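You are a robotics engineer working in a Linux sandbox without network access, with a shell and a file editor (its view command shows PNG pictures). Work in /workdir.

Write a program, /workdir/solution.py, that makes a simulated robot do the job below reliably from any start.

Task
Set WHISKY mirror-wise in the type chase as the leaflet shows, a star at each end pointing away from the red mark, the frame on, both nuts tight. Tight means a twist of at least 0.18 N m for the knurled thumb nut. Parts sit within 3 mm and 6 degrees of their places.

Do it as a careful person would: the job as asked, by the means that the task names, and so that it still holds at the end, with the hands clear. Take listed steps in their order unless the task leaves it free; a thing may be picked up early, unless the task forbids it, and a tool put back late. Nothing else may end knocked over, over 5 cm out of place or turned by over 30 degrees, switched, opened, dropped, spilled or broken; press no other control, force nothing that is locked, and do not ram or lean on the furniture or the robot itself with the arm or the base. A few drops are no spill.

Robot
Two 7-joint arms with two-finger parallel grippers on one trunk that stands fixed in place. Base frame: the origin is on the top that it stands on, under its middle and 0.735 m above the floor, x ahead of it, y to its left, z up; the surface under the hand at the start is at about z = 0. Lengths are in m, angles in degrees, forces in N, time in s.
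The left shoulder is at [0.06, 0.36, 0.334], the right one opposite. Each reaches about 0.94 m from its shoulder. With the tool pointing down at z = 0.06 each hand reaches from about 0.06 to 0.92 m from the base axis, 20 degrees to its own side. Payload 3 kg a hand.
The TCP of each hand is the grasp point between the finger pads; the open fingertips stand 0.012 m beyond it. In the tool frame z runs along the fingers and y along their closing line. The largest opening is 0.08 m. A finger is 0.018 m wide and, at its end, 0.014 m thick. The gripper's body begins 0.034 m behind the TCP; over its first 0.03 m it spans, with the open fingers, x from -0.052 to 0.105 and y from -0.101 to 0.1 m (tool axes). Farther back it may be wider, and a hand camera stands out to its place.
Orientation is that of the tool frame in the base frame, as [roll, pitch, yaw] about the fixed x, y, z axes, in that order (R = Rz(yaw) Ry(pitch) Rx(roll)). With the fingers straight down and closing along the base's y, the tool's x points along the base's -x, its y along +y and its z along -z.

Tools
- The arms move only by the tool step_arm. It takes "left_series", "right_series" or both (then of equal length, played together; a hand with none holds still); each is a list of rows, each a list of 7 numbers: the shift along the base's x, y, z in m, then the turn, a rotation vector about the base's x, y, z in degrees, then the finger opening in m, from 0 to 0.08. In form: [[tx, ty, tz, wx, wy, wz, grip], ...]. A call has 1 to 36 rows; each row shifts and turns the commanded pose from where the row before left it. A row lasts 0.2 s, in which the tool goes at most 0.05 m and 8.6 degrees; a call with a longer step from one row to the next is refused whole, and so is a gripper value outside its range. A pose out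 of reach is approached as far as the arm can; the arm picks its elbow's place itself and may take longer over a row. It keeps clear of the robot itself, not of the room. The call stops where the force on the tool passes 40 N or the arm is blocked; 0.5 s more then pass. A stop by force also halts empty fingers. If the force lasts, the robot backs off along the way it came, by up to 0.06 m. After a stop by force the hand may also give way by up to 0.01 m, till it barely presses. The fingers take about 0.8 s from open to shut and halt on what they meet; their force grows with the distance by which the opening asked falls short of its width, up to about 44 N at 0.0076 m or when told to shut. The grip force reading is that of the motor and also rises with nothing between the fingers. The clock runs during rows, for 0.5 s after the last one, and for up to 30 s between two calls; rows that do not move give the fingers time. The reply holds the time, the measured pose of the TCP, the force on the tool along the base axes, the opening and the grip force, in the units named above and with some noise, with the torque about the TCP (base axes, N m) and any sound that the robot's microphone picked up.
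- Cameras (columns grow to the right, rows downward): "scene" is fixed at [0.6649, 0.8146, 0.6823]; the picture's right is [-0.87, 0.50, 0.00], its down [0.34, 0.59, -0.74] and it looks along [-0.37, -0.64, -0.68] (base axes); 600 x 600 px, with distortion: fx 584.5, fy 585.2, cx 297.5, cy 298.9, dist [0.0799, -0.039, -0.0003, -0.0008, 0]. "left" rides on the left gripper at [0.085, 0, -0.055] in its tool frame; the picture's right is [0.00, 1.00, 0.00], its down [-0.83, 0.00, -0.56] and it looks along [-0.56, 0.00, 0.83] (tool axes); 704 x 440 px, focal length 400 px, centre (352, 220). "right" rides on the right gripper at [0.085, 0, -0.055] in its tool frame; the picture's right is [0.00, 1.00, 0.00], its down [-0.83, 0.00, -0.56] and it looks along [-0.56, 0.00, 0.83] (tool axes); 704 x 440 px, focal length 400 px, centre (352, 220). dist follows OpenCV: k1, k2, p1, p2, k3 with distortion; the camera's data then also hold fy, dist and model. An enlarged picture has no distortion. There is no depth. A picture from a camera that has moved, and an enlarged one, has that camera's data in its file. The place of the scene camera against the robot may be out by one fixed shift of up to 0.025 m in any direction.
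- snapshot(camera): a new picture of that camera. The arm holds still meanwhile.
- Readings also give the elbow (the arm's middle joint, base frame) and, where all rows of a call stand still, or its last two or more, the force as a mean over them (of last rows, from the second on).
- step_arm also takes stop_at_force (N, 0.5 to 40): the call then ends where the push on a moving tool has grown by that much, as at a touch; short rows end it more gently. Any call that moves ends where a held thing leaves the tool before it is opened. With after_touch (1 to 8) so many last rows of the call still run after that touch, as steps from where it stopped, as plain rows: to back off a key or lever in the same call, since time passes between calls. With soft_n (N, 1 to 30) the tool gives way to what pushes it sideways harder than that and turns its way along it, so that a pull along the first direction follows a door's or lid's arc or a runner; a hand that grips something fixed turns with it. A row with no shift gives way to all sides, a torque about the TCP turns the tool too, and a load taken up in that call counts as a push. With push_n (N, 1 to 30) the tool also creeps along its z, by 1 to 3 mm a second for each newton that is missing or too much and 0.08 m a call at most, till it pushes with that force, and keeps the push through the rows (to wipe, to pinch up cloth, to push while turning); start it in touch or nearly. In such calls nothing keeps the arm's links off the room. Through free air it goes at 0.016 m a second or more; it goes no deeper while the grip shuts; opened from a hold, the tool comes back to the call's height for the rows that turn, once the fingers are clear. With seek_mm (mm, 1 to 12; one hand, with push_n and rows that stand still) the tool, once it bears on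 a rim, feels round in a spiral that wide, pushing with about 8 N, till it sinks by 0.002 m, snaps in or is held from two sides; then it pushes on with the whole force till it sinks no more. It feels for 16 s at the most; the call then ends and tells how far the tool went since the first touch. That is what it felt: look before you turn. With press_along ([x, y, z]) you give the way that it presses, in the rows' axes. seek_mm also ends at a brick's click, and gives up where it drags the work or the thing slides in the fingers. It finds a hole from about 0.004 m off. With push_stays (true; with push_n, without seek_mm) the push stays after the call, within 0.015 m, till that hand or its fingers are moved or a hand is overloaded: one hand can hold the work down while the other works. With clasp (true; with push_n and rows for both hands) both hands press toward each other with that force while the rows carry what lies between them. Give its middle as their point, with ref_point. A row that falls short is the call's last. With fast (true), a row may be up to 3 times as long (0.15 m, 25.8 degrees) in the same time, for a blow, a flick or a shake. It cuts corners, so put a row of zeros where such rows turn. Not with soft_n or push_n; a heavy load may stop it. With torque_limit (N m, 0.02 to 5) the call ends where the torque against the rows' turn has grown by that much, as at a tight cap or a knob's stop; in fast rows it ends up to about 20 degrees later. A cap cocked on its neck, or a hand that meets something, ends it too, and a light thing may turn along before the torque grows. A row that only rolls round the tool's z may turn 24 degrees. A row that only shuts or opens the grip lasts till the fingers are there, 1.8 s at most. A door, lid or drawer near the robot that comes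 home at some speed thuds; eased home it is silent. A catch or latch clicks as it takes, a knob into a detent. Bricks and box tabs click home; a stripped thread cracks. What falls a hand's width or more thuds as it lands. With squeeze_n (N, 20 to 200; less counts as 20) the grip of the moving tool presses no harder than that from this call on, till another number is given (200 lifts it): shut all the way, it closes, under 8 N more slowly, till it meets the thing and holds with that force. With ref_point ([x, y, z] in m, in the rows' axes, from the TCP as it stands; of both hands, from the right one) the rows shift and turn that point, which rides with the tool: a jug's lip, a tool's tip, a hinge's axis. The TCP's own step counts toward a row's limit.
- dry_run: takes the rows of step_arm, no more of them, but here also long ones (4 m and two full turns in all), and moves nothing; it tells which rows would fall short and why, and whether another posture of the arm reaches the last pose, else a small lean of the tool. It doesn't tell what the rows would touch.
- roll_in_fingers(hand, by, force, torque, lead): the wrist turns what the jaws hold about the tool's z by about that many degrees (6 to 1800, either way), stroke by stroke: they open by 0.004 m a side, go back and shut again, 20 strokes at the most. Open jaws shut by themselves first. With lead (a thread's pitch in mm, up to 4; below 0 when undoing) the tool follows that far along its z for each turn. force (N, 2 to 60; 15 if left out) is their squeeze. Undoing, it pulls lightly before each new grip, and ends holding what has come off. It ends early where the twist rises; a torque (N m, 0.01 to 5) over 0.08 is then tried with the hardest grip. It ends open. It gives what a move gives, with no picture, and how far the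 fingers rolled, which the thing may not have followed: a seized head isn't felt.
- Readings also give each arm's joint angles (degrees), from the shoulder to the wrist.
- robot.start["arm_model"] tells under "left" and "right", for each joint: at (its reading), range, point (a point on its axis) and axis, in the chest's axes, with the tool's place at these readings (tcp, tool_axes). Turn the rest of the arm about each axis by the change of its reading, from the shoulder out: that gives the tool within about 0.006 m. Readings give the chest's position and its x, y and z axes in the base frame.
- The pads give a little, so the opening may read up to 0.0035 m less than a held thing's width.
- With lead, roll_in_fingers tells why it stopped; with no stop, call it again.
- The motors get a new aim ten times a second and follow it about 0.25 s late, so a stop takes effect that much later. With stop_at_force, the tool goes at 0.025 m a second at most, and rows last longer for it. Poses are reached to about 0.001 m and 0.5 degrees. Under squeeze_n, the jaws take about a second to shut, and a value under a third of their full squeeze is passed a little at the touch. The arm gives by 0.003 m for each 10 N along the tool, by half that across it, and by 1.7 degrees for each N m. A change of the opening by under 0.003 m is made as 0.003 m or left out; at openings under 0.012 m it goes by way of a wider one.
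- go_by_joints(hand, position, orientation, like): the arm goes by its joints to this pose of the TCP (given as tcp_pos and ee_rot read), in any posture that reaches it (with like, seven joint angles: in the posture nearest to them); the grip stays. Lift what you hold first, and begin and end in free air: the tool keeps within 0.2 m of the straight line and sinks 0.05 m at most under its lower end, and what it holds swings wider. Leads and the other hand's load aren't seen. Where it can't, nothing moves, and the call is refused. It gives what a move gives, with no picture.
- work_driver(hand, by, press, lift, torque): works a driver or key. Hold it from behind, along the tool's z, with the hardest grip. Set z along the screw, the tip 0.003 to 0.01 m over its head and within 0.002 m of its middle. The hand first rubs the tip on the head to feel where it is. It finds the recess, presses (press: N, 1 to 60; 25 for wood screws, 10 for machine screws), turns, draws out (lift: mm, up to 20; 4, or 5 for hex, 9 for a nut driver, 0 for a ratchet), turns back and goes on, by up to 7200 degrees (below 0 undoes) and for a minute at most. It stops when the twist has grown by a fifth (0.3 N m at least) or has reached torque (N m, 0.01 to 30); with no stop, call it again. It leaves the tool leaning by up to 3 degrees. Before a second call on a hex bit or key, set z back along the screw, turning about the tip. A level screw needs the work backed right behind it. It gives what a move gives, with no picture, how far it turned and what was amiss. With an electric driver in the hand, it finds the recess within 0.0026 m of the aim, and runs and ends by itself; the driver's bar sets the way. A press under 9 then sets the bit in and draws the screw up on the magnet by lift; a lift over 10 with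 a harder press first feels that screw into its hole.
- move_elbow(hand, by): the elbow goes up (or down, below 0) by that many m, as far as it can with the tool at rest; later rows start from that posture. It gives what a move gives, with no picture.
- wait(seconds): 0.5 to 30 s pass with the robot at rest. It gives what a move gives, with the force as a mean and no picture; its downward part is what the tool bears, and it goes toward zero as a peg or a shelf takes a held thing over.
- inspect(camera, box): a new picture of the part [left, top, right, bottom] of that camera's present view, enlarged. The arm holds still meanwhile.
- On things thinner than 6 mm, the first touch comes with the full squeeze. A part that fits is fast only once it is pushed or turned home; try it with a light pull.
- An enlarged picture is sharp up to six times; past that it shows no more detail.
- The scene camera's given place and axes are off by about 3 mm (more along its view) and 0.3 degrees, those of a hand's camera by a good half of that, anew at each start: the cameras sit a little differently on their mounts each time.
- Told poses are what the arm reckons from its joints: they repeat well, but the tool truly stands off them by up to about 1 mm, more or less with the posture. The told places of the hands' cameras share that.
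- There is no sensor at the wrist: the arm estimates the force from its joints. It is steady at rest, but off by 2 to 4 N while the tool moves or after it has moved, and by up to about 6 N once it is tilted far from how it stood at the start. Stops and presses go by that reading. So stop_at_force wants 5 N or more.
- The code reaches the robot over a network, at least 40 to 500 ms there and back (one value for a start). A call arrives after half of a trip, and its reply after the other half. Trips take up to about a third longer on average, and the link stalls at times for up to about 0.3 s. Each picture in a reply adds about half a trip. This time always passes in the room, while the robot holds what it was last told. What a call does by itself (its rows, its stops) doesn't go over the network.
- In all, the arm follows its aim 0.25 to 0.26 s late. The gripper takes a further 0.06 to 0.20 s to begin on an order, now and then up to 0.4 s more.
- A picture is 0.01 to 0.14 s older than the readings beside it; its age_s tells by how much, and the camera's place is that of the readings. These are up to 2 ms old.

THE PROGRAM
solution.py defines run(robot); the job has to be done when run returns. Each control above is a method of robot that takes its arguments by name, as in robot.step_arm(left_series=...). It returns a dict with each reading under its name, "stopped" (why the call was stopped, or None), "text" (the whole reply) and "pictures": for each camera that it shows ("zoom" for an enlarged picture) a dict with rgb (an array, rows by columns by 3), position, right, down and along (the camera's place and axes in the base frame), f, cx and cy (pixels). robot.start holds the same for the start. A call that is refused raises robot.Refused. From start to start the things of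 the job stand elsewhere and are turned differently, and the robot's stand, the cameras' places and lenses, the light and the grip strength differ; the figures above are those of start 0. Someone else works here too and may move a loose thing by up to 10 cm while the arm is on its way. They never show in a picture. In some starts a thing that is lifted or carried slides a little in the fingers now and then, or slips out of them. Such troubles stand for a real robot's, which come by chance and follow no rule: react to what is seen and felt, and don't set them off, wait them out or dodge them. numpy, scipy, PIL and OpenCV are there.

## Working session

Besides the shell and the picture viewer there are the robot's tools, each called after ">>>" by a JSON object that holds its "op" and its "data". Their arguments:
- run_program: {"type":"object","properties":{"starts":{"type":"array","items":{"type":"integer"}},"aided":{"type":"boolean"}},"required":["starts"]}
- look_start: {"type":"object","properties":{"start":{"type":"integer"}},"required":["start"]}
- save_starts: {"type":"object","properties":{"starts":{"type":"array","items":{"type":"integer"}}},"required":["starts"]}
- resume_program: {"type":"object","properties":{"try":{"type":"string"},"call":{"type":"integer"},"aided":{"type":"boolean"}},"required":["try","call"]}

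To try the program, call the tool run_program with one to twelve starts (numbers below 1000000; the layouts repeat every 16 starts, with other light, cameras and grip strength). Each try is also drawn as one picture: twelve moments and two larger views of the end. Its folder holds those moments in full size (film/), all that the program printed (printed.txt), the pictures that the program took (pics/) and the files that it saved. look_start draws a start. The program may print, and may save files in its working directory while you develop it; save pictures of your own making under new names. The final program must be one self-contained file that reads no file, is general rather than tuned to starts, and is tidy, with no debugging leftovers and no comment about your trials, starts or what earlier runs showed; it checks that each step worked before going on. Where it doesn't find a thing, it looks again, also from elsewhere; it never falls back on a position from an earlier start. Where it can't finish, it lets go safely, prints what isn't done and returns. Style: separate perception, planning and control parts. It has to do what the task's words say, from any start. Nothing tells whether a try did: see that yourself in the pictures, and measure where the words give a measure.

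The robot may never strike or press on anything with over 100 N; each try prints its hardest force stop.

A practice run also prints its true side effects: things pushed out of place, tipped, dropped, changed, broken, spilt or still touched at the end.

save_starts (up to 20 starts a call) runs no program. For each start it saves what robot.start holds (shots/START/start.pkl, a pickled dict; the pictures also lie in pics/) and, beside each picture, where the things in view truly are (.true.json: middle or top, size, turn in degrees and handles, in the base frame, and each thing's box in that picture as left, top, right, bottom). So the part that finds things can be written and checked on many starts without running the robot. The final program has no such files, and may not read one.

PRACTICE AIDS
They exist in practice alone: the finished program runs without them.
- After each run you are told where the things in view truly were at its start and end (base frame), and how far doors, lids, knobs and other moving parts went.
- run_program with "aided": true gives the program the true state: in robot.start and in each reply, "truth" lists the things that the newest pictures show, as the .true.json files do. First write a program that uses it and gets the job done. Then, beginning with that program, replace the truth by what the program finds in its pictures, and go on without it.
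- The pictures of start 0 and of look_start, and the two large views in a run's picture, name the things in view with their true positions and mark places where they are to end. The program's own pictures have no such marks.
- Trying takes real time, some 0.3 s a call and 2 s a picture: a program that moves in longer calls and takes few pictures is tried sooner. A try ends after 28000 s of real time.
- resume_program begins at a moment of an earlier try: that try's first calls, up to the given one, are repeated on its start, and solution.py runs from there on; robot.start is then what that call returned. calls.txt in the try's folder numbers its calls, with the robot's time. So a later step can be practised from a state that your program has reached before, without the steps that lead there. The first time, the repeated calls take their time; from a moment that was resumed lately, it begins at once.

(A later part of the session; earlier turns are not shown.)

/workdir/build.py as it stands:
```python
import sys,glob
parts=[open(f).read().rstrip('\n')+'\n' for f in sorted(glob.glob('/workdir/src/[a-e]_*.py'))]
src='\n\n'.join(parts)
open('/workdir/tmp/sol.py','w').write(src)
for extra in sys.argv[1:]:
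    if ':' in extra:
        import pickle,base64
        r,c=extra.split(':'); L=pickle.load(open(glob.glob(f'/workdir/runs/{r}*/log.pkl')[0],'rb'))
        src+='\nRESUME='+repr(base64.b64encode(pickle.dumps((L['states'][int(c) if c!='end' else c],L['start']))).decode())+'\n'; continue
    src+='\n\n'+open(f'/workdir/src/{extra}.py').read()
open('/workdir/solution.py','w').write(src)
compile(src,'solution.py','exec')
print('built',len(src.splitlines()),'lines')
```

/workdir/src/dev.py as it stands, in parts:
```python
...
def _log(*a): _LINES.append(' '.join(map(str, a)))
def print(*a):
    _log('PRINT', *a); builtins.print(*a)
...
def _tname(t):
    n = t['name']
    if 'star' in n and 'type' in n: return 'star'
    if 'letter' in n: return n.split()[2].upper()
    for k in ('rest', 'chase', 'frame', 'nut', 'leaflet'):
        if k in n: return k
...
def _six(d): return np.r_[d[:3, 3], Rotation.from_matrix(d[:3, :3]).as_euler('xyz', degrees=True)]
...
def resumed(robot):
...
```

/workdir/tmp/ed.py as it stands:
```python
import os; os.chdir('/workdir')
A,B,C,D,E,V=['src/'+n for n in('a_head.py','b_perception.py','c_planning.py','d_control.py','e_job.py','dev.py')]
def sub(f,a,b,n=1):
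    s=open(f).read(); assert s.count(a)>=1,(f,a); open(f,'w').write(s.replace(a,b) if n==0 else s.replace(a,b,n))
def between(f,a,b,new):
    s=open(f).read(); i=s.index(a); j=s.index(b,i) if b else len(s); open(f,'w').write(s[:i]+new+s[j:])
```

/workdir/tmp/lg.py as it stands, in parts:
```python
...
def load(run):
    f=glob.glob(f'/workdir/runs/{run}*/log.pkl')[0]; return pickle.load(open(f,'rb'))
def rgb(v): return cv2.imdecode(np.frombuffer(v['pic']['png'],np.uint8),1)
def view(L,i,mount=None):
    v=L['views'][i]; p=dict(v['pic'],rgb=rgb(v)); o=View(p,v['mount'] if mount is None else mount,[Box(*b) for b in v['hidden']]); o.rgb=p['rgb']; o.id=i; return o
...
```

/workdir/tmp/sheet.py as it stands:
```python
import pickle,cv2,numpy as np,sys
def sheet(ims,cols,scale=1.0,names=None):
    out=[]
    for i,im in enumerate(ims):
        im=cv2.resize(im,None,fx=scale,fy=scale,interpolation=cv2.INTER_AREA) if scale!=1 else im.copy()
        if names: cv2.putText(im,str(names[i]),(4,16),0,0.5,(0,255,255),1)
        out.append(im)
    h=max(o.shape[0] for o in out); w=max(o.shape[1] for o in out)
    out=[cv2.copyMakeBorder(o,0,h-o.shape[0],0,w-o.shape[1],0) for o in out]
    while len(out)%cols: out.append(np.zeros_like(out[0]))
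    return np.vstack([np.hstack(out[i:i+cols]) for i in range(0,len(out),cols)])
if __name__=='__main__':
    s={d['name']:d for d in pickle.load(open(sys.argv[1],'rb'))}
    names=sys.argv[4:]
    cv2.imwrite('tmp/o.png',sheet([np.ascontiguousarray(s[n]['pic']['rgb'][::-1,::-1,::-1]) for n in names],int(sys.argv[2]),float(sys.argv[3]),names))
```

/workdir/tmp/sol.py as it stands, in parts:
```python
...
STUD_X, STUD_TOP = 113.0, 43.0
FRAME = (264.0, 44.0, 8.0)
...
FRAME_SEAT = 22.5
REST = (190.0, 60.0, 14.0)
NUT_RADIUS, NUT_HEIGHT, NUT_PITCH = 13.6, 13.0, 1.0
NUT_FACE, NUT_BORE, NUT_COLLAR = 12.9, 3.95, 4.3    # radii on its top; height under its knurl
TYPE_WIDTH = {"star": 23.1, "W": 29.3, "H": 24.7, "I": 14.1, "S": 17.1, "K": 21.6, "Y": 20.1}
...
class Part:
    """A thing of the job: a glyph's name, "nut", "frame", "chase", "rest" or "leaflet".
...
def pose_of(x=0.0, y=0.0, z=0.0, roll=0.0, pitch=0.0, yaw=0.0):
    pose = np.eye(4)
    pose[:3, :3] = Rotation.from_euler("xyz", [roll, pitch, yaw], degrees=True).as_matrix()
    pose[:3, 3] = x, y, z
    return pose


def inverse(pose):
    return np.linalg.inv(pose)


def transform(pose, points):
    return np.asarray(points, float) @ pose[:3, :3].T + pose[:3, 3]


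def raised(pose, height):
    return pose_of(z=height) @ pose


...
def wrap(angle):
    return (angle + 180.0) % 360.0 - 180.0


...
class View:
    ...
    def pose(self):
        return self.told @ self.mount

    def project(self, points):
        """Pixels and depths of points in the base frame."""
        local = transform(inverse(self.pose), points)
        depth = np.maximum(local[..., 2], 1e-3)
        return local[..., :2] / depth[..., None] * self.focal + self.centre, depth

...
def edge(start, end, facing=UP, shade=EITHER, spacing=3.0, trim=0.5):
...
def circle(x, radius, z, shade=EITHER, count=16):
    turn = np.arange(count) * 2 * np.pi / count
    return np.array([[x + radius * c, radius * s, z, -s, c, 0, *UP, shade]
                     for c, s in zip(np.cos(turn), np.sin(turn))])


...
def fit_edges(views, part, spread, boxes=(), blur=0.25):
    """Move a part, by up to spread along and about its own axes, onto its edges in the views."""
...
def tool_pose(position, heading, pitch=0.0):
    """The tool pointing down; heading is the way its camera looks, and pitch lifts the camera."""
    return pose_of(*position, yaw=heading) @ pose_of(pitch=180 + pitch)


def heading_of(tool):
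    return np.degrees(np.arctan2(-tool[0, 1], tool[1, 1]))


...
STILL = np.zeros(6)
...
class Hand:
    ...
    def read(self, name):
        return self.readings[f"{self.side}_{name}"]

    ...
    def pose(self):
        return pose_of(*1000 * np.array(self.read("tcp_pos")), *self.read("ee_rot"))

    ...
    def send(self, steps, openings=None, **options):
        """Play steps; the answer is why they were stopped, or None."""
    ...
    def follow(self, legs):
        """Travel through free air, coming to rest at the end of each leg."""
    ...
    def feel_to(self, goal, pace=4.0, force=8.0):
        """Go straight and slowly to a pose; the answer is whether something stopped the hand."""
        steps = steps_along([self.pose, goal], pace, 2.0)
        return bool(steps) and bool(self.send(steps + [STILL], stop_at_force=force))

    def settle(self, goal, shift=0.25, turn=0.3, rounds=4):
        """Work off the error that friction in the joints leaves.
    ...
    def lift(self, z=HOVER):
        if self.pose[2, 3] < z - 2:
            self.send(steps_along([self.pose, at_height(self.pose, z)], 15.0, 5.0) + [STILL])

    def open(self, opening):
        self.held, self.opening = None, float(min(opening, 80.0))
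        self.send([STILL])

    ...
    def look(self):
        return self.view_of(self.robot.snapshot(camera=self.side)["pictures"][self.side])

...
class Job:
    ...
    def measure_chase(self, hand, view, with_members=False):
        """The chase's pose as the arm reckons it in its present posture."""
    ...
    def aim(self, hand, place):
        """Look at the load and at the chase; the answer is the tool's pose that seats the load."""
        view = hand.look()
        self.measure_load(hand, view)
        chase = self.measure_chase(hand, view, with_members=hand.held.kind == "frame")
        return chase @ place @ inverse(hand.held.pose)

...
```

```bash
cd /workdir && cat > tmp/q.py <<'EOF'
from lg import *
L=load('022')
ims=[]
for k in (1,3,7,11):
    f=L['fits'][k]; v=view(L,f['views'][0]); ch=f['out']
    s=6; im=cv2.resize(np.ascontiguousarray(v.rgb[...,::-1]),None,fx=s,fy=s,interpolation=cv2.INTER_CUBIC)
    pts=np.vstack([circle(113,2,43,count=12)[:,:3],circle(113,3,30.5,count=12)[:,:3],edge((134.9,-29.9,22),(134.9,29.9,22))[:,:3],edge((132,-22,30.5),(132,22,30.5))[:,:3],edge((87.2,-10,47),(87.2,10,47))[:,:3]])
    P=v.project(transform(ch,pts))[0]
    for u in P: cv2.circle(im,tuple(np.rint(((u+.5)*s-.5)*16).astype(int)),24,(0,255,0),-1,cv2.LINE_AA,4)
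    c=(v.project(transform(ch,[(113,0,35)]))[0][0]*s).astype(int)
    ims.append(im[c[1]-330:c[1]+330,c[0]-500:c[0]+500][::-1,::-1])
cv2.imwrite('o.png',np.vstack([np.hstack(ims[:2]),np.hstack(ims[2:])]))
EOF
cd tmp && python3 q.py
```

```text
(no output)
```

View /workdir/tmp/o.png

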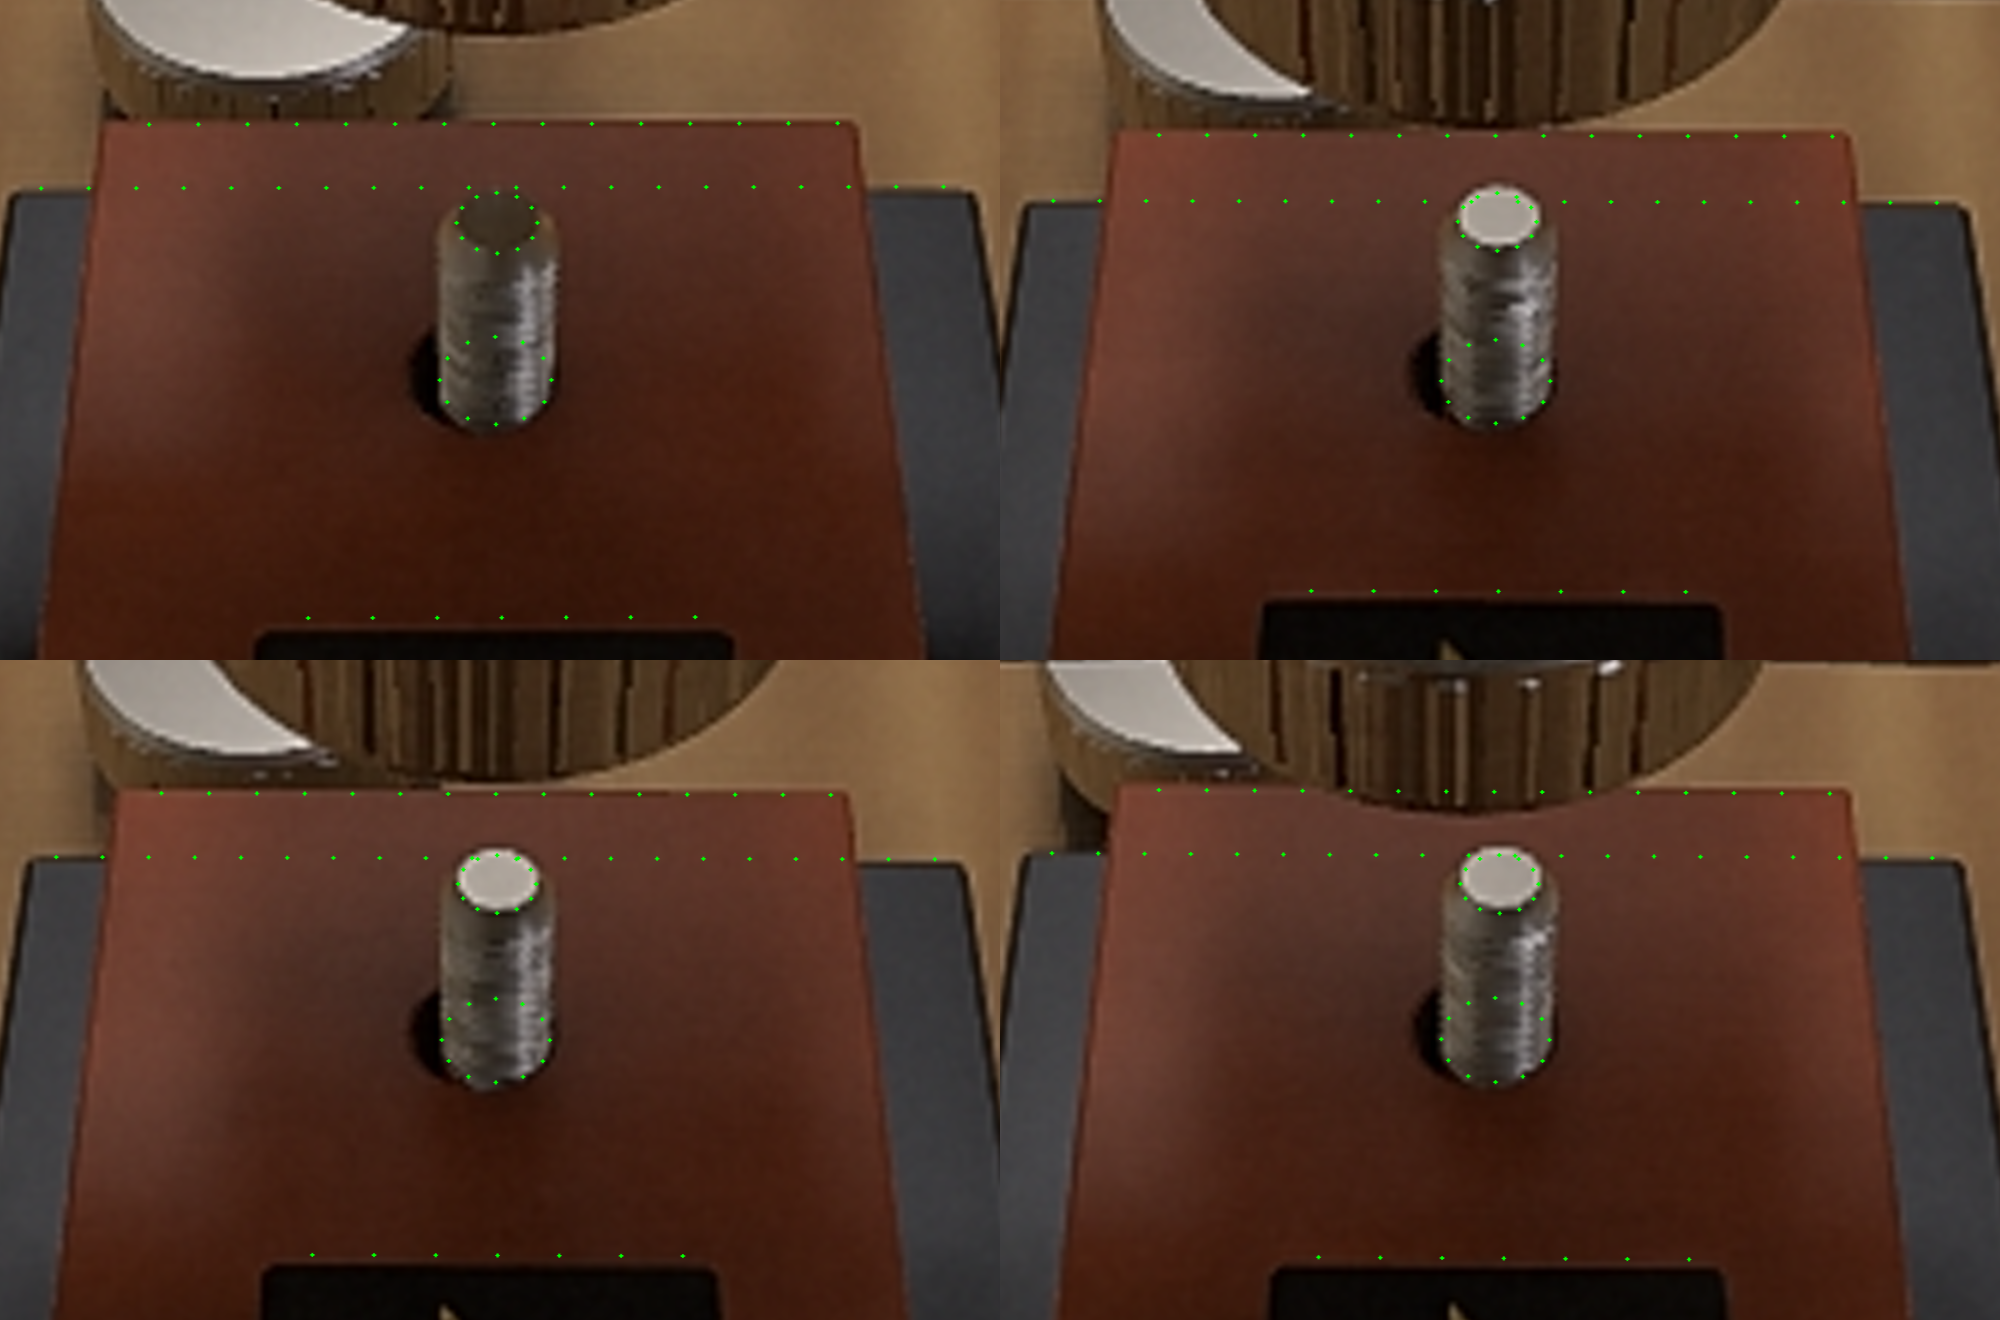

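```bash
cd /workdir && PYTHONPATH=tmp python3 - <<'EOF'
from ed import *
sub(A,"13.6, 13.0, 1.0","13.5, 13.0, 1.0"); sub(A,"12.9, 3.95, 4.3","12.8, 3.92, 4.3")
EOF
cat > src/x1.py <<'EOF'
def experiment(robot):
    job=resumed(robot); hand=job.hands['left']; S=job.scene
    def txt(tag): _log('RES',tag,hand.readings['text'].split('chest axes')[-1][55:].replace('\n',' | '))
    place = pose_of(STUD_X, 0, FRAME_SEAT + FRAME[2])
    over = STUD_TOP - place[2, 3] + 1.5
    tool = job.aim(hand, place)
    hand.feel_to(raised(tool, over), 4.0)
    hand.settle(raised(tool, over), 0.3, 1.0, 3)
    r=hand.feel_to(raised(tool, 3), 1.0, 6.0); txt(f'down {r}')
    if hand.load().pose[2,3]>40: hand.send([STILL]*3,push_n=6,seek_mm=3); txt('seek')
    stud=(S.chase.pose@place)[:3,3]; heading=heading_of(hand.pose)
    def nut_z():
        v=hand.look(); ch=job.measure_chase(hand,v)
        f=fit_edges([v],Part('nut',ch@pose_of(STUD_X,0,34)),(0.3,0.3,5,1,1,0))
        stud[:]=(ch@place)[:3,3]
        _log('RES nut',_six(inverse(ch)@f.pose),f.support, 'chase',_six(ch), 'tcp-stud', (inverse(ch)@hand.pose)[:3,3]-(STUD_X,0,0), [ (t['centre'],t['yaw'],t['tilt']) for t in DEV['truth'] if 'nut' in t['name']][-1:])
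    def roll(a,n): return [np.array([0,0,0,0,0,a/n])]*n
    hand.send(roll(-40,4)+[STILL],torque_limit=0.4); txt('first')
    hand.open(36)
    hand.follow([[hand.pose,tool_pose((*stud[:2],49),heading)]]); nut_z()
    for k in range(40):
        a=wrap(heading+40-heading_of(hand.pose)); n=int(np.ceil(abs(a)/21))
        hand.opening=0.0
        hand.send(roll(a,n)+[STILL]*2,[34.]*(n+1)+[0.],squeeze_n=25)
        r=hand.send(roll(-80,5)+[STILL],torque_limit=0.4)
        if r: txt(f'stroke {k} {r}')
        hand.open(34)
        if k%4==3 or r:
            hand.follow([[hand.pose,tool_pose((*stud[:2],49 if k<8 else 47),heading)]]); nut_z()
        if r and k>20: break
    hand.lift()
EOF
python3 build.py dev 019:end x1
```

```text
built 1611 lines
```

>>> {"op": "resume_program", "data": {"try": "019_start1", "call": 273, "aided": true}}

```text
start 1: the program ran to its end; ended at 681 s after 112 calls; force stops 0; side effects: none; picture: runs/023_start1/film.png
truly, at the start (base frame, m): steel type chase middle [0.466, 0.295, 0.022], turned -135.0 degrees; brass star type middle [0.276, 0.34, 0.019], turned -99.0 degrees; brass letter y type middle [0.29, 0.236, 0.019], turned -129.0 degrees; brass letter k type middle [0.66, 0.487, 0.019], turned -132.0 degrees; brass letter s type middle [0.381, 0.332, 0.019], turned 126.0 degrees; brass letter i type middle [0.485, 0.523, 0.019], turned 15.0 degrees; brass letter h type middle [0.285, 0.177, 0.019], turned -56.0 degrees; brass letter w type middle [0.405, 0.398, 0.019], turned -29.0 degrees; brass star type middle [0.5, 0.438, 0.019], turned 162.0 degrees; orange clamp frame middle [0.604, 0.272, 0.018], turned -136.0 degrees; knurled thumb nut middle [0.352, 0.174, 0.007], turned -46.0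 degrees; knurled thumb nut middle [0.356, 0.109, 0.007], turned -162.0 degrees; strap stamp leaflet middle [0.701, 0.123, 0.133], turned -131.0 degrees; small carton of rivets middle [0.543, -0.178, 0.025], turned -131.0 degrees; small carton of burrs middle [0.488, -0.234, 0.033], turned -136.0 degrees; frame rest middle [0.604, 0.272, 0.007], turned -136.0 degrees
truly, at the end (base frame, m): steel type chase middle [0.465, 0.295, 0.022], turned -135.0 degrees; brass star type middle [0.405, 0.249, 0.029], turned -135.0 degrees; brass letter h type middle [0.442, 0.286, 0.03], turned 45.0 degrees; brass letter w type middle [0.423, 0.267, 0.029], turned -135.0 degrees; orange clamp frame middle [0.458, 0.302, 0.027], turned 45.0 degrees; knurled thumb nut middle [0.427, 0.112, 0.007], turned -50.0 degrees; knurled thumb nut middle [0.378, 0.222, 0.037], turned 38.0 degrees; frame rest middle [0.604, 0.272, 0.007], turned -136.0 degrees; strap stamp leaflet middle [0.701, 0.123, 0.133], turned -131.0 degrees; small carton of rivets middle [0.543, -0.178, 0.025], turned -131.0 degrees
```

```bash
cd /workdir && grep -E 'RES|PRINT|Error' runs/023_start1/log.txt | cut -c1-320;  grep -E '^#' runs/023_start1/log.txt | grep -v view | sed -e 's/<experiment//; s/<run//; s/ q\[[^]]*\]//' | cut -c1-130 | awk 'NR<14 || NR>90'
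```

```text
RES down True topped in row 9 (left hand): the force on the tool changed by as much as was asked; the commanded pose now lies on the row's line, as far along as the tool got
RES first 
RES nut [113.26  -0.06  36.98   0.01  -0.19  -0.  ] [0.8  0.8  0.84 0.51 0.52 0.  ] chase [ 457.37  301.98   -0.16    0.     -0.   -135.2 ] tcp-stud [ 0.03  2.32 49.56] [([0.377, 0.223, 0.043], 142.0, 0)]
RES nut [113.37  -0.03  36.03   0.07  -0.23  -0.  ] [0.78 0.77 0.82 0.51 0.51 0.  ] chase [ 458.26  301.45   -0.27    0.     -0.   -134.88] tcp-stud [ 0.   -0.18 49.47] [([0.379, 0.222, 0.042], 179.0, 0)]
RES nut [113.24  -0.04  35.2    0.07  -0.2   -0.  ] [0.79 0.76 0.82 0.5  0.52 0.  ] chase [ 458.1   301.26   -0.14    0.     -0.   -134.86] tcp-stud [ 0.11  0.4  49.34] [([0.379, 0.222, 0.041], -143.0, 0)]
RES nut [113.11  -0.06  34.33   0.1   -0.08  -0.  ] [0.8  0.77 0.84 0.51 0.52 0.  ] chase [ 458.17  301.46   -0.16    0.     -0.   -134.86] tcp-stud [ 0.09 -0.29 47.16] [([0.379, 0.222, 0.04], -103.0, 0)]
RES nut [113.19  -0.03  33.5    0.1   -0.09  -0.  ] [0.78 0.73 0.82 0.48 0.51 0.  ] chase [ 458.11  301.43   -0.39    0.     -0.   -134.88] tcp-stud [-0.19 -0.29 47.09] [([0.378, 0.222, 0.039], -65.0, 0)]
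RES nut [113.22  -0.02  32.52   0.09  -0.12  -0.  ] [0.75 0.76 0.78 0.51 0.47 0.  ] chase [ 457.88  301.57   -0.09    0.     -0.   -134.96] tcp-stud [ 0.17  0.56 46.39] [([0.378, 0.222, 0.038], -23.0, 0)]
RES nut [113.27  -0.06  31.59   0.03  -0.18  -0.  ] [0.8  0.8  0.83 0.53 0.52 0.  ] chase [ 458.05  301.48   -0.01    0.     -0.   -134.93] tcp-stud [ 0.44  0.67 47.11] [([0.378, 0.222, 0.038], 17.0, 0)]
RES nut [113.32  -0.02  30.7    0.14  -0.11  -0.  ] [0.79 0.8  0.82 0.51 0.52 0.  ] chase [ 457.64  301.73   -0.12    0.     -0.   -135.06] tcp-stud [ 0.11  2.17 46.72] [([0.378, 0.222, 0.037], 57.0, 0)]
RES stroke 28 stopped in row 4 (left hand): the torque grew by the amount asked; the commanded pose is now the measured one topped in row 4 (left hand): the torque grew by the amount asked; the commanded pose is now the measured one
RES nut [113.36  -0.07  30.64  -0.02  -0.15  -0.  ] [0.8  0.77 0.83 0.5  0.53 0.  ] chase [ 457.82  301.3    -0.13    0.     -0.   -135.01] tcp-stud [ 0.3  -0.86 46.93] [([0.378, 0.222, 0.037], 38.0, 0)]
#3 466s l feel_to n6 [376.9 221.3  60.2] h-134.8 p0.5 F[0.3, 0.7, 2.3] Tz0.14 w25.4 load@chase [113.2   -0.08  44.31   0.1   -0.13
#4 469s l feel_to n13 [376.3 221.6  52.8] h-135.2 p0.9 F[-0.5, -0.3, 3.0] Tz-0.01 w25.4 load@chase [113.31  -0.68  36.91   0.2    
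#5 470s l experiment n5 [376.  222.6  52.6] h-175.1 p0.9 F[-2.8, 6.9, 2.7] Tz-0.08 w25.4 load@chase [113.16  -1.19  36.71  -0.    
#6 472s l open n1 [375.9 222.6  52.6] h-175.2 p0.9 F[0.8, 0.8, 0.1] Tz-0.14 w36.5  
#7 474s l follow n9 [378.8 220.7  49.4] h-135.2 p-0.2 F[-1.2, 0.2, -0.5] Tz-0.1 w36.5  
#9 477s l experiment n4 [377.6 220.8  49.2] h-95.4 p0.1 F[-4.1, 1.9, 4.0] Tz-0.16 w26.2  
#10 480s l experiment n6 [376.5 222.1  49.1] h-175.3 p-0.2 F[-7.0, 3.5, 3.5] Tz-0.12 w26.2  
#11 482s l open n1 [376.5 222.1  49.1] h-175.2 p-0.2 F[1.3, 0.5, 1.2] Tz-0.15 w34.1  
#12 484s l experiment n6 [377.9 220.9  49.8] h-95.3 p-0.1 F[-4.1, 2.6, 0.4] Tz-0.04 w25.9  
#13 486s l experiment n6 [376.7 221.9  49.3] h-175.3 p-0.1 F[-5.6, 3.8, 3.1] Tz0.09 w25.9  
#14 488s l open n1 [376.7 221.9  49.2] h-175.3 p-0.1 F[1.1, -0.1, 1.0] Tz0.08 w34.1  
#15 491s l experiment n6 [378.1 221.2  48.9] h-95.0 p0.0 F[-0.5, 4.1, 1.6] Tz-0.16 w25.9  
#16 493s l experiment n6 [377.5 221.7  48.8] h-174.9 p-0.2 F[-2.7, 4.5, 1.3] Tz-0.16 w25.9  
#100 661s l experiment n6 [377.1 222.   47.1] h-175.3 p0.3 F[-0.7, 2.7, 0.0] Tz-0.1 w25.7  
#101 663s l open n1 [377.1 222.   47.1] h-175.5 p0.3 F[1.0, 0.2, 0.0] Tz-0.06 w33.6  
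#102 666s l experiment n6 [377.8 221.5  47.5] h-94.9 p0.1 F[-0.8, -0.5, 1.4] Tz-0.1 w25.9  
#103 667s l experiment n6 [377.1 222.1  46.9] h-174.9 p0.2 F[-2.6, 4.4, 2.5] Tz-0.04 w25.9  
#104 669s l open n1 [377.1 222.2  46.9] h-174.9 p0.2 F[-0.3, 0.9, 1.0] Tz-0.07 w33.8  
#105 671s l follow n8 [379.1 220.3  46.6] h-135.0 p0.0 F[1.2, 0.6, -0.3] Tz-0.04 w33.8  
#107 674s l experiment n4 [378.  221.1  46.7] h-95.2 p0.1 F[-3.7, 2.0, 3.1] Tz-0.09 w26.2  
#108 676s l experiment n6 [378.  222.   46.3] h-139.0 p-0.2 F[0.2, -0.3, 0.0] Tz0.02 w26.2  stopped in row 4 (left hand): the torq
#109 677s l open n1 [378.  222.   46.2] h-139.0 p-0.2 F[-0.3, -0.9, -1.3] Tz-0.03 w34.3  
#110 679s l follow n4 [377.1 221.8  46.8] h-135.2 p0.3 F[-0.5, 1.3, 0.7] Tz-0.16 w34.3  
#112 681s l lift n6 [376.9 221.8 100.7] h-135.2 p0.2 F[0.0, 0.8, -2.2] Tz-0.11 w34.3  
```

```bash
cd /workdir && head -3 runs/023_start1/calls.txt; tail -8 runs/023_start1/calls.txt; python3 - <<'EOF'
import pickle
L=pickle.load(open('/workdir/runs/023_start1/log.pkl','rb'))
print([t for t in L['views'][-1]['truth'] if 'nut' in t['name']][-1]); print(list(L['states'])[-8:])
EOF
```

```text
1 0.2 s dry_run
2 3.5 s step_arm
3 3.7 s dry_run
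378 671.2 s step_arm
379 671.4 s snapshot
380 673.9 s step_arm
381 675.7 s step_arm
382 677.1 s step_arm
383 678.6 s step_arm
384 678.8 s snapshot
385 680.8 s step_arm
{'name': 'knurled thumb nut', 'centre': [0.378, 0.222, 0.037], 'size': [0.027, 0.027, 0.013], 'yaw': 38.0, 'tilt': 0, 'foot_top_z': [0.03, 0.043]}
[105, 106, 107, 108, 109, 110, 111, 'end']
```

```bash
cd /workdir && cat > src/x1.py <<'EOF'
def experiment(robot):
    job=resumed(robot); hand=job.hands['left']; S=job.scene
    def roll(a,n): return [np.array([0,0,0,0,0,a/n])]*n
    def rd(tag):
        T=[]
        for i in range(4): hand.readings.update(robot.wait(seconds=0.5)); T.append(hand.read('torque')[2])
        hand.look()
        tr={_tname(t):t['yaw'] for t in DEV['truth'] if _tname(t) in('chase',) or (_tname(t)=='nut' and t['centre'][2]>0.02)}
        _log('RES',tag,f'h{heading_of(hand.pose):.1f}',T,round(np.mean(T),3),tr,hand.read('gripper_force'),hand.readings['text'].split('chest axes')[-1][55:])
    hand.opening=0.0
    hand.send([STILL]*3,squeeze_n=200); rd('shut')
    hand.send(roll(-8,4)+[STILL]); rd(-8)
    for k in range(22):
        r=hand.send(roll(-2,2)+[STILL]); rd((-10-2*k,r,hand.readings['text'].split('chest axes')[-1][55:]))
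    hand.open(34); rd('open')
EOF
python3 build.py dev 023:107 x1
```

```text
built 1595 lines
```

>>> {"op": "resume_program", "data": {"try": "023_start1", "call": 380, "aided": true}}

```text
start 1: the program ran to its end; ended at 837 s after 151 calls; force stops 0; side effects: none; picture: runs/024_start1/film.png
truly, at the start (base frame, m): steel type chase middle [0.466, 0.295, 0.022], turned -135.0 degrees; brass star type middle [0.276, 0.34, 0.019], turned -99.0 degrees; brass letter y type middle [0.29, 0.236, 0.019], turned -129.0 degrees; brass letter k type middle [0.66, 0.487, 0.019], turned -132.0 degrees; brass letter s type middle [0.381, 0.332, 0.019], turned 126.0 degrees; brass letter i type middle [0.485, 0.523, 0.019], turned 15.0 degrees; brass letter h type middle [0.285, 0.177, 0.019], turned -56.0 degrees; brass letter w type middle [0.405, 0.398, 0.019], turned -29.0 degrees; brass star type middle [0.5, 0.438, 0.019], turned 162.0 degrees; orange clamp frame middle [0.604, 0.272, 0.018], turned -136.0 degrees; knurled thumb nut middle [0.352, 0.174, 0.007], turned -46.0 degrees; knurled thumb nut middle [0.356, 0.109, 0.007], turned -162.0 degrees; strap stamp leaflet middle [0.701, 0.123, 0.133], turned -131.0 degrees; small carton of rivets middle [0.543, -0.178, 0.025], turned -131.0 degrees; small carton of burrs middle [0.488, -0.234, 0.033], turned -136.0 degrees; frame rest middle [0.604, 0.272, 0.007], turned -136.0 degrees
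truly, at the end (base frame, m): steel type chase middle [0.466, 0.294, 0.022], turned -135.0 degrees; brass star type middle [0.405, 0.248, 0.029], turned -135.0 degrees; brass letter h type middle [0.442, 0.286, 0.03], turned 45.0 degrees; brass letter w type middle [0.424, 0.267, 0.029], turned -135.0 degrees; brass star type middle [0.51, 0.355, 0.03], turned -135.0 degrees; orange clamp frame middle [0.458, 0.301, 0.027], turned 45.0 degrees; knurled thumb nut middle [0.427, 0.112, 0.007], turned -50.0 degrees; knurled thumb nut middle [0.379, 0.222, 0.037], turned 22.0 degrees; frame rest middle [0.604, 0.272, 0.007], turned -136.0 degrees; strap stamp leaflet middle [0.701, 0.123, 0.133], turned -131.0 degrees; small carton of rivets middle [0.543, -0.178, 0.025], turned -131.0 degrees
```

```bash
cd /workdir && grep -E 'RES|PRINT|Error' runs/024_start1/log.txt | cut -c1-320
```

```text
RES shut h-95.2 [-0.09, -0.12, -0.08, -0.08] -0.092 {'chase': -135.0, 'nut': 57.0} 43.0 
RES -8 h-103.3 [-0.09, -0.12, -0.12, -0.11] -0.11 {'chase': -135.0, 'nut': 50.0} 42.2 
RES (-10, None, '') h-105.0 [-0.03, 0.01, -0.01, -0.02] -0.012 {'chase': -135.0, 'nut': 50.0} 42.7 
RES (-12, None, '') h-107.1 [0.13, 0.12, 0.11, 0.1] 0.115 {'chase': -135.0, 'nut': 50.0} 42.1 
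RES (-14, None, '') h-109.2 [-0.01, -0.02, -0.04, -0.04] -0.028 {'chase': -135.0, 'nut': 50.0} 40.7 
RES (-16, None, '') h-111.3 [-0.09, -0.15, -0.12, -0.1] -0.115 {'chase': -135.0, 'nut': 50.0} 40.8 
RES (-18, None, '') h-113.0 [0.01, -0.01, -0.04, -0.05] -0.022 {'chase': -135.0, 'nut': 50.0} 40.3 
RES (-20, None, '') h-115.1 [0.0, 0.03, 0.01, -0.01] 0.008 {'chase': -135.0, 'nut': 49.0} 40.5 
RES (-22, None, '') h-117.0 [-0.1, -0.05, -0.11, -0.15] -0.103 {'chase': -135.0, 'nut': 48.0} 40.2 
RES (-24, None, '') h-119.3 [0.05, -0.06, -0.02, -0.02] -0.012 {'chase': -135.0, 'nut': 46.0} 40.2 
RES (-26, None, '') h-121.2 [-0.06, -0.18, -0.1, -0.12] -0.115 {'chase': -135.0, 'nut': 45.0} 40.8 
RES (-28, None, '') h-123.0 [-0.08, -0.11, -0.16, -0.06] -0.102 {'chase': -135.0, 'nut': 43.0} 40.5 
RES (-30, None, '') h-125.2 [0.04, 0.01, -0.05, 0.03] 0.008 {'chase': -135.0, 'nut': 41.0} 40.6 
RES (-32, None, '') h-127.1 [0.19, 0.18, 0.11, 0.11] 0.148 {'chase': -135.0, 'nut': 40.0} 40.2 1.0]]
RES (-34, None, '') h-129.2 [0.15, 0.14, 0.13, 0.09] 0.128 {'chase': -135.0, 'nut': 38.0} 40.6 
RES (-36, None, '') h-130.9 [-0.02, -0.02, -0.09, 0.04] -0.022 {'chase': -135.0, 'nut': 36.0} 40.7 
RES (-38, None, '') h-133.3 [0.0, -0.04, -0.07, -0.12] -0.058 {'chase': -135.0, 'nut': 34.0} 40.5 
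RES (-40, None, '') h-134.9 [-0.04, -0.01, -0.04, -0.05] -0.035 {'chase': -135.0, 'nut': 33.0} 40.4 
RES (-42, None, '') h-136.9 [-0.05, -0.06, -0.05, 0.0] -0.04 {'chase': -135.0, 'nut': 31.0} 40.9 
RES (-44, None, '') h-138.7 [0.17, 0.12, 0.23, 0.14] 0.165 {'chase': -135.0, 'nut': 29.0} 40.8 
RES (-46, None, '') h-140.8 [0.22, 0.19, 0.17, 0.25] 0.208 {'chase': -135.0, 'nut': 27.0} 41.2 
RES (-48, None, '') h-142.8 [0.18, 0.15, 0.12, 0.01] 0.115 {'chase': -135.0, 'nut': 25.0} 40.9 
RES (-50, None, '') h-144.9 [0.18, 0.14, 0.04, 0.02] 0.095 {'chase': -135.0, 'nut': 23.0} 40.9 
RES (-52, None, '1.0]]') h-147.1 [0.06, 0.14, 0.01, 0.19] 0.1 {'chase': -135.0, 'nut': 22.0} 41.0 
RES open h-146.9 [-0.05, -0.07, -0.05, -0.06] -0.058 {'chase': -135.0, 'nut': 22.0} 0.1 
```

```bash
cd /workdir && tail -1 runs/024_start1/calls.txt && cat > src/x1.py <<'EOF'
def experiment(robot):
    job=resumed(robot); hand=job.hands['left']; S=job.scene
    def roll(a,n): return [np.array([0,0,0,0,0,a/n])]*n
    def extra():
        t=hand.readings['text']; return [l for l in t.split('\n') if 'sound' in l or 'crack' in l or 'stopped' in l or 'heard' in l]
    def rd(tag):
        T=[hand.read('torque')[2]]; e=extra()
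        for i in range(2): hand.readings.update(robot.wait(seconds=0.5)); T.append(hand.read('torque')[2])
        hand.look()
        tr={_tname(t):t['yaw'] for t in DEV['truth'] if _tname(t) in('chase',) or (_tname(t)=='nut' and t['centre'][2]>0.02)}
        _log('RES',tag,f'h{heading_of(hand.pose):.1f}',T,round(np.mean(T),3),tr,hand.read('gripper_force'),round(hand.width,1),hand.read('joint angles')[6],e)
        return tr
    for s in range(3):
        hand.send(roll(wrap(-95-heading_of(hand.pose)),4)+[STILL])
        hand.opening=0.0
        hand.send([STILL]*3,squeeze_n=200); rd('shut')
        for k in range(18):
            r=hand.send(roll(-4,2)+[STILL]); tr=rd(-4-4*k)
            if abs(tr['chase']+135)>6: break
        hand.open(34); rd('open')
        if abs(tr['chase']+135)>6: break
EOF
python3 build.py dev 024:end x1
```

```text
531 837.3 s snapshot
built 1601 lines
```

>>> {"op": "resume_program", "data": {"try": "024_start1", "call": 531, "aided": true}}

```text
start 1: the program ran to its end; ended at 1088 s after 244 calls; force stops 0; side effects: none; picture: runs/025_start1/film.png
truly, at the start (base frame, m): steel type chase middle [0.466, 0.295, 0.022], turned -135.0 degrees; brass star type middle [0.276, 0.34, 0.019], turned -99.0 degrees; brass letter y type middle [0.29, 0.236, 0.019], turned -129.0 degrees; brass letter k type middle [0.66, 0.487, 0.019], turned -132.0 degrees; brass letter s type middle [0.381, 0.332, 0.019], turned 126.0 degrees; brass letter i type middle [0.485, 0.523, 0.019], turned 15.0 degrees; brass letter h type middle [0.285, 0.177, 0.019], turned -56.0 degrees; brass letter w type middle [0.405, 0.398, 0.019], turned -29.0 degrees; brass star type middle [0.5, 0.438, 0.019], turned 162.0 degrees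; orange clamp frame middle [0.604, 0.272, 0.018], turned -136.0 degrees; knurled thumb nut middle [0.352, 0.174, 0.007], turned -46.0 degrees; knurled thumb nut middle [0.356, 0.109, 0.007], turned -162.0 degrees; strap stamp leaflet middle [0.701, 0.123, 0.133], turned -131.0 degrees; small carton of rivets middle [0.543, -0.178, 0.025], turned -131.0 degrees; small carton of burrs middle [0.488, -0.234, 0.033], turned -136.0 degrees; frame rest middle [0.604, 0.272, 0.007], turned -136.0 degrees
truly, at the end (base frame, m): steel type chase middle [0.466, 0.294, 0.022], turned -135.0 degrees; brass star type middle [0.406, 0.248, 0.029], turned -135.0 degrees; brass letter h type middle [0.443, 0.286, 0.03], turned 45.0 degrees; brass letter w type middle [0.424, 0.267, 0.029], turned -135.0 degrees; brass star type middle [0.51, 0.355, 0.03], turned -135.0 degrees; orange clamp frame middle [0.459, 0.301, 0.027], turned 45.0 degrees; knurled thumb nut middle [0.427, 0.112, 0.007], turned -50.0 degrees; knurled thumb nut middle [0.379, 0.221, 0.037], turned 9.0 degrees; frame rest middle [0.604, 0.272, 0.007], turned -136.0 degrees; strap stamp leaflet middle [0.701, 0.123, 0.133], turned -131.0 degrees; small carton of rivets middle [0.543, -0.178, 0.025], turned -131.0 degrees
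```

```bash
cd /workdir && grep -E 'RES|PRINT|Error' runs/025_start1/log.txt | cut -c1-220
```

```text
RES shut h-95.3 [-0.1, -0.12, -0.06] -0.093 {'chase': -135.0, 'nut': 22.0} 43.6 25.9 -46.4 []
RES -4 h-99.4 [0.29, 0.18, 0.15] 0.207 {'chase': -135.0, 'nut': 22.0} 44.4 25.9 -50.2 []
RES -8 h-103.2 [-0.05, -0.08, -0.15] -0.093 {'chase': -135.0, 'nut': 21.0} 43.8 25.9 -53.5 []
RES -12 h-107.4 [-0.18, -0.22, -0.22] -0.207 {'chase': -135.0, 'nut': 22.0} 44.2 25.7 -56.8 []
RES -16 h-111.6 [0.13, 0.04, -0.03] 0.047 {'chase': -135.0, 'nut': 22.0} 43.8 25.4 -60.3 []
RES -20 h-115.3 [0.2, 0.09, 0.08] 0.123 {'chase': -135.0, 'nut': 21.0} 43.6 25.4 -63.6 []
RES -24 h-118.9 [0.5, 0.28, 0.14] 0.307 {'chase': -135.0, 'nut': 20.0} 43.9 25.4 -67.0 []
RES -28 h-122.9 [0.18, 0.22, 0.26] 0.22 {'chase': -135.0, 'nut': 18.0} 43.4 25.7 -70.5 []
RES -32 h-126.9 [0.17, -0.02, -0.06] 0.03 {'chase': -135.0, 'nut': 18.0} 44.3 25.9 -74.0 []
RES -36 h-131.1 [0.02, -0.07, -0.26] -0.103 {'chase': -135.0, 'nut': 18.0} 44.6 25.9 -76.9 []
RES -40 h-135.4 [-0.06, -0.08, -0.15] -0.097 {'chase': -135.0, 'nut': 17.0} 43.6 25.9 -80.7 []
RES -44 h-139.5 [0.02, -0.04, -0.04] -0.02 {'chase': -135.0, 'nut': 18.0} 43.6 25.7 -84.3 []
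RES -48 h-143.7 [0.1, 0.04, -0.01] 0.043 {'chase': -135.0, 'nut': 18.0} 44.1 25.4 -88.0 []
RES -52 h-147.1 [0.23, 0.08, 0.08] 0.13 {'chase': -135.0, 'nut': 18.0} 43.8 25.4 -91.6 []
RES -56 h-151.0 [0.55, 0.35, 0.42] 0.44 {'chase': -135.0, 'nut': 17.0} 44.2 25.4 -94.0 []
RES -60 h-155.2 [0.46, 0.16, 0.02] 0.213 {'chase': -135.0, 'nut': 16.0} 44.2 25.7 -97.9 []
RES -64 h-159.1 [0.38, 0.38, 0.22] 0.327 {'chase': -135.0, 'nut': 16.0} 44.1 25.9 -101.4 []
RES -68 h-163.0 [0.31, 0.17, 0.15] 0.21 {'chase': -135.0, 'nut': 16.0} 44.3 25.9 -105.0 []
RES -72 h-167.3 [0.38, 0.22, 0.25] 0.283 {'chase': -135.0, 'nut': 16.0} 44.4 25.9 -108.5 []
RES open h-167.4 [0.05, 0.04, 0.04] 0.043 {'chase': -135.0, 'nut': 16.0} 0.0 33.8 -108.5 []
RES shut h-94.4 [-0.01, 0.0, 0.0] -0.003 {'chase': -135.0, 'nut': 15.0} 44.2 25.4 -46.6 []
RES -4 h-98.6 [0.12, -0.08, -0.11] -0.023 {'chase': -135.0, 'nut': 15.0} 43.9 25.9 -50.2 []
RES -8 h-102.8 [0.12, -0.13, -0.16] -0.057 {'chase': -135.0, 'nut': 15.0} 43.7 25.9 -53.5 []
RES -12 h-106.9 [0.24, 0.07, 0.1] 0.137 {'chase': -135.0, 'nut': 14.0} 44.5 25.9 -56.9 []
RES -16 h-110.9 [0.12, -0.2, -0.01] -0.03 {'chase': -135.0, 'nut': 14.0} 43.9 25.9 -60.3 []
RES -20 h-114.9 [-0.05, -0.06, -0.05] -0.053 {'chase': -135.0, 'nut': 15.0} 43.8 25.4 -63.7 []
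RES -24 h-119.1 [0.1, -0.01, -0.12] -0.01 {'chase': -135.0, 'nut': 15.0} 44.2 25.4 -67.2 []
RES -28 h-122.8 [0.02, -0.09, 0.02] -0.017 {'chase': -135.0, 'nut': 14.0} 43.9 25.4 -70.3 []
RES -32 h-126.9 [0.21, 0.07, 0.15] 0.143 {'chase': -135.0, 'nut': 14.0} 44.3 25.7 -73.8 []
RES -36 h-130.5 [0.27, 0.21, 0.13] 0.203 {'chase': -135.0, 'nut': 13.0} 44.3 25.9 -76.9 []
RES -40 h-134.9 [0.07, -0.04, -0.16] -0.043 {'chase': -135.0, 'nut': 13.0} 43.9 25.9 -81.0 []
RES -44 h-139.0 [0.23, -0.02, 0.04] 0.083 {'chase': -135.0, 'nut': 13.0} 44.0 25.9 -84.0 []
RES -48 h-143.0 [0.11, -0.07, -0.18] -0.047 {'chase': -135.0, 'nut': 13.0} 44.1 25.9 -87.3 []
RES -52 h-147.4 [-0.26, -0.4, -0.36] -0.34 {'chase': -135.0, 'nut': 13.0} 44.2 25.4 -91.5 []
RES -56 h-151.0 [0.01, -0.17, -0.19] -0.117 {'chase': -135.0, 'nut': 13.0} 43.8 25.4 -94.5 []
RES -60 h-154.5 [0.36, 0.17, 0.18] 0.237 {'chase': -135.0, 'nut': 13.0} 43.7 25.4 -97.9 []
RES -64 h-158.5 [0.18, -0.08, 0.27] 0.123 {'chase': -135.0, 'nut': 12.0} 43.9 25.7 -100.7 []
RES -68 h-162.6 [0.38, 0.21, 0.11] 0.233 {'chase': -135.0, 'nut': 12.0} 43.5 25.9 -104.3 []
RES -72 h-166.8 [0.03, -0.02, 0.18] 0.063 {'chase': -135.0, 'nut': 12.0} 44.1 25.9 -107.7 []
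RES open h-166.8 [0.08, 0.06, 0.05] 0.063 {'chase': -135.0, 'nut': 12.0} 0.0 33.8 -107.8 []
RES shut h-95.0 [-0.1, -0.02, -0.02] -0.047 {'chase': -135.0, 'nut': 12.0} 44.6 25.4 -46.5 []
RES -4 h-98.7 [0.51, 0.2, 0.22] 0.31 {'chase': -135.0, 'nut': 11.0} 44.3 25.4 -49.6 []
RES -8 h-103.0 [0.33, 0.18, 0.17] 0.227 {'chase': -135.0, 'nut': 11.0} 44.1 25.9 -53.2 []
RES -12 h-107.0 [0.11, 0.02, 0.09] 0.073 {'chase': -135.0, 'nut': 11.0} 43.2 25.9 -56.5 []
RES -16 h-111.2 [0.02, -0.01, -0.15] -0.047 {'chase': -135.0, 'nut': 10.0} 43.8 25.9 -60.2 []
RES -20 h-115.2 [-0.05, -0.14, -0.15] -0.113 {'chase': -135.0, 'nut': 11.0} 44.2 25.9 -63.3 []
RES -24 h-119.6 [-0.29, -0.38, -0.3] -0.323 {'chase': -135.0, 'nut': 11.0} 43.4 25.4 -67.0 []
RES -28 h-123.2 [-0.05, -0.2, -0.2] -0.15 {'chase': -135.0, 'nut': 11.0} 43.9 25.4 -70.0 []
RES -32 h-126.7 [0.22, 0.12, 0.21] 0.183 {'chase': -135.0, 'nut': 11.0} 44.8 25.4 -72.9 []
RES -36 h-130.9 [0.06, -0.06, 0.0] 0.0 {'chase': -135.0, 'nut': 10.0} 43.5 25.4 -76.8 []
RES -40 h-134.9 [0.06, -0.04, -0.02] -0.0 {'chase': -135.0, 'nut': 10.0} 43.6 25.9 -80.2 []
RES -44 h-139.0 [0.06, -0.07, -0.1] -0.037 {'chase': -135.0, 'nut': 10.0} 44.4 25.9 -83.7 []
RES -48 h-143.1 [0.04, -0.07, -0.19] -0.073 {'chase': -135.0, 'nut': 10.0} 44.1 25.9 -88.3 []
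RES -52 h-147.3 [-0.04, -0.1, -0.13] -0.09 {'chase': -135.0, 'nut': 10.0} 43.9 25.7 -90.7 []
RES -56 h-151.3 [-0.07, -0.07, -0.08] -0.073 {'chase': -135.0, 'nut': 10.0} 43.8 25.4 -94.8 []
RES -60 h-154.8 [0.19, 0.01, 0.03] 0.077 {'chase': -135.0, 'nut': 10.0} 43.8 25.4 -97.9 []
RES -64 h-158.9 [0.32, 0.31, 0.23] 0.287 {'chase': -135.0, 'nut': 10.0} 44.3 25.4 -101.2 []
RES -68 h-162.8 [0.26, 0.26, 0.17] 0.23 {'chase': -135.0, 'nut': 9.0} 43.9 25.7 -104.5 []
RES -72 h-166.9 [0.26, 0.05, 0.11] 0.14 {'chase': -135.0, 'nut': 9.0} 43.5 25.9 -108.2 []
RES open h-166.9 [-0.1, -0.12, -0.1] -0.107 {'chase': -135.0, 'nut': 9.0} 0.0 33.8 -108.1 []
```

```bash
cd /workdir && cat > src/x1.py <<'EOF'
def experiment(robot):
    job=resumed(robot); hand=job.hands['left']; S=job.scene
    def roll(a,n): return [np.array([0,0,0,0,0,a/n])]*n
    def nut():
        hand.look(); return {_tname(t):t['yaw'] for t in DEV['truth'] if _tname(t) in('chase',) or (_tname(t)=='nut' and t['centre'][2]>0.02)}
    def back(): hand.open(34); hand.send(roll(wrap(-95-heading_of(hand.pose)),4)+[STILL])
    # free strokes: which limits trigger
    for n in (5,16):
      for lim in (0.1,0.15,0.2,0.25,0.3):
        back(); r=hand.send(roll(-80,n)+[STILL],torque_limit=lim); _log('RES free',n,lim,f'h{heading_of(hand.pose):.1f}',bool(r),hand.read('torque')[2])
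    for n in (16,5):
      for lim in (0.3,0.4,0.5,0.6,0.7,0.8,1.0):
        back(); hand.opening=0.0; hand.send([STILL]*2,squeeze_n=200)
        r=hand.send(roll(-80,n)+[STILL],torque_limit=lim); _log('RES grip',n,lim,f'h{heading_of(hand.pose):.1f}',bool(r),hand.read('torque')[2],nut())
    hand.open(34); hand.follow([[hand.pose,tool_pose((*hand.pose[:2,3],50.5),-135)]])
    hand.opening=0.0; hand.send([STILL]*2,squeeze_n=200)
    for k in range(12):
        r=hand.send([np.array([0,0,-1.,0,0,0])]+[STILL]); _log('RES push',k,hand.pose[2,3],hand.read('force'),r)
        if r: break
    hand.open(34); hand.lift()
EOF
python3 build.py dev 024:end x1
```

```text
built 1600 lines
```

>>> {"op": "resume_program", "data": {"try": "024_start1", "call": 531, "aided": true}}

```text
start 1: the program ran to its end; ended at 1026 s after 116 calls; force stops 1, the hardest at 41 N; side effects: none; picture: runs/026_start1/film.png
truly, at the start (base frame, m): steel type chase middle [0.466, 0.295, 0.022], turned -135.0 degrees; brass star type middle [0.276, 0.34, 0.019], turned -99.0 degrees; brass letter y type middle [0.29, 0.236, 0.019], turned -129.0 degrees; brass letter k type middle [0.66, 0.487, 0.019], turned -132.0 degrees; brass letter s type middle [0.381, 0.332, 0.019], turned 126.0 degrees; brass letter i type middle [0.485, 0.523, 0.019], turned 15.0 degrees; brass letter h type middle [0.285, 0.177, 0.019], turned -56.0 degrees; brass letter w type middle [0.405, 0.398, 0.019], turned -29.0 degrees; brass star type middle [0.5, 0.438, 0.019], turned 162.0 degrees; orange clamp frame middle [0.604, 0.272, 0.018], turned -136.0 degrees; knurled thumb nut middle [0.352, 0.174, 0.007], turned -46.0 degrees; knurled thumb nut middle [0.356, 0.109,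 0.007], turned -162.0 degrees; strap stamp leaflet middle [0.701, 0.123, 0.133], turned -131.0 degrees; small carton of rivets middle [0.543, -0.178, 0.025], turned -131.0 degrees; small carton of burrs middle [0.488, -0.234, 0.033], turned -136.0 degrees; frame rest middle [0.604, 0.272, 0.007], turned -136.0 degrees
truly, at the end (base frame, m): steel type chase middle [0.465, 0.295, 0.022], turned -135.0 degrees; brass star type middle [0.404, 0.249, 0.029], turned -135.0 degrees; brass letter h type middle [0.441, 0.286, 0.03], turned 45.0 degrees; brass letter w type middle [0.423, 0.267, 0.029], turned -135.0 degrees; orange clamp frame middle [0.458, 0.302, 0.027], turned 45.0 degrees; knurled thumb nut middle [0.427, 0.112, 0.007], turned -50.0 degrees; knurled thumb nut middle [0.377, 0.223, 0.037], turned 11.0 degrees; frame rest middle [0.604, 0.272, 0.007], turned -136.0 degrees; strap stamp leaflet middle [0.701, 0.123, 0.133], turned -131.0 degrees; small carton of rivets middle [0.543, -0.178, 0.025], turned -131.0 degrees
```

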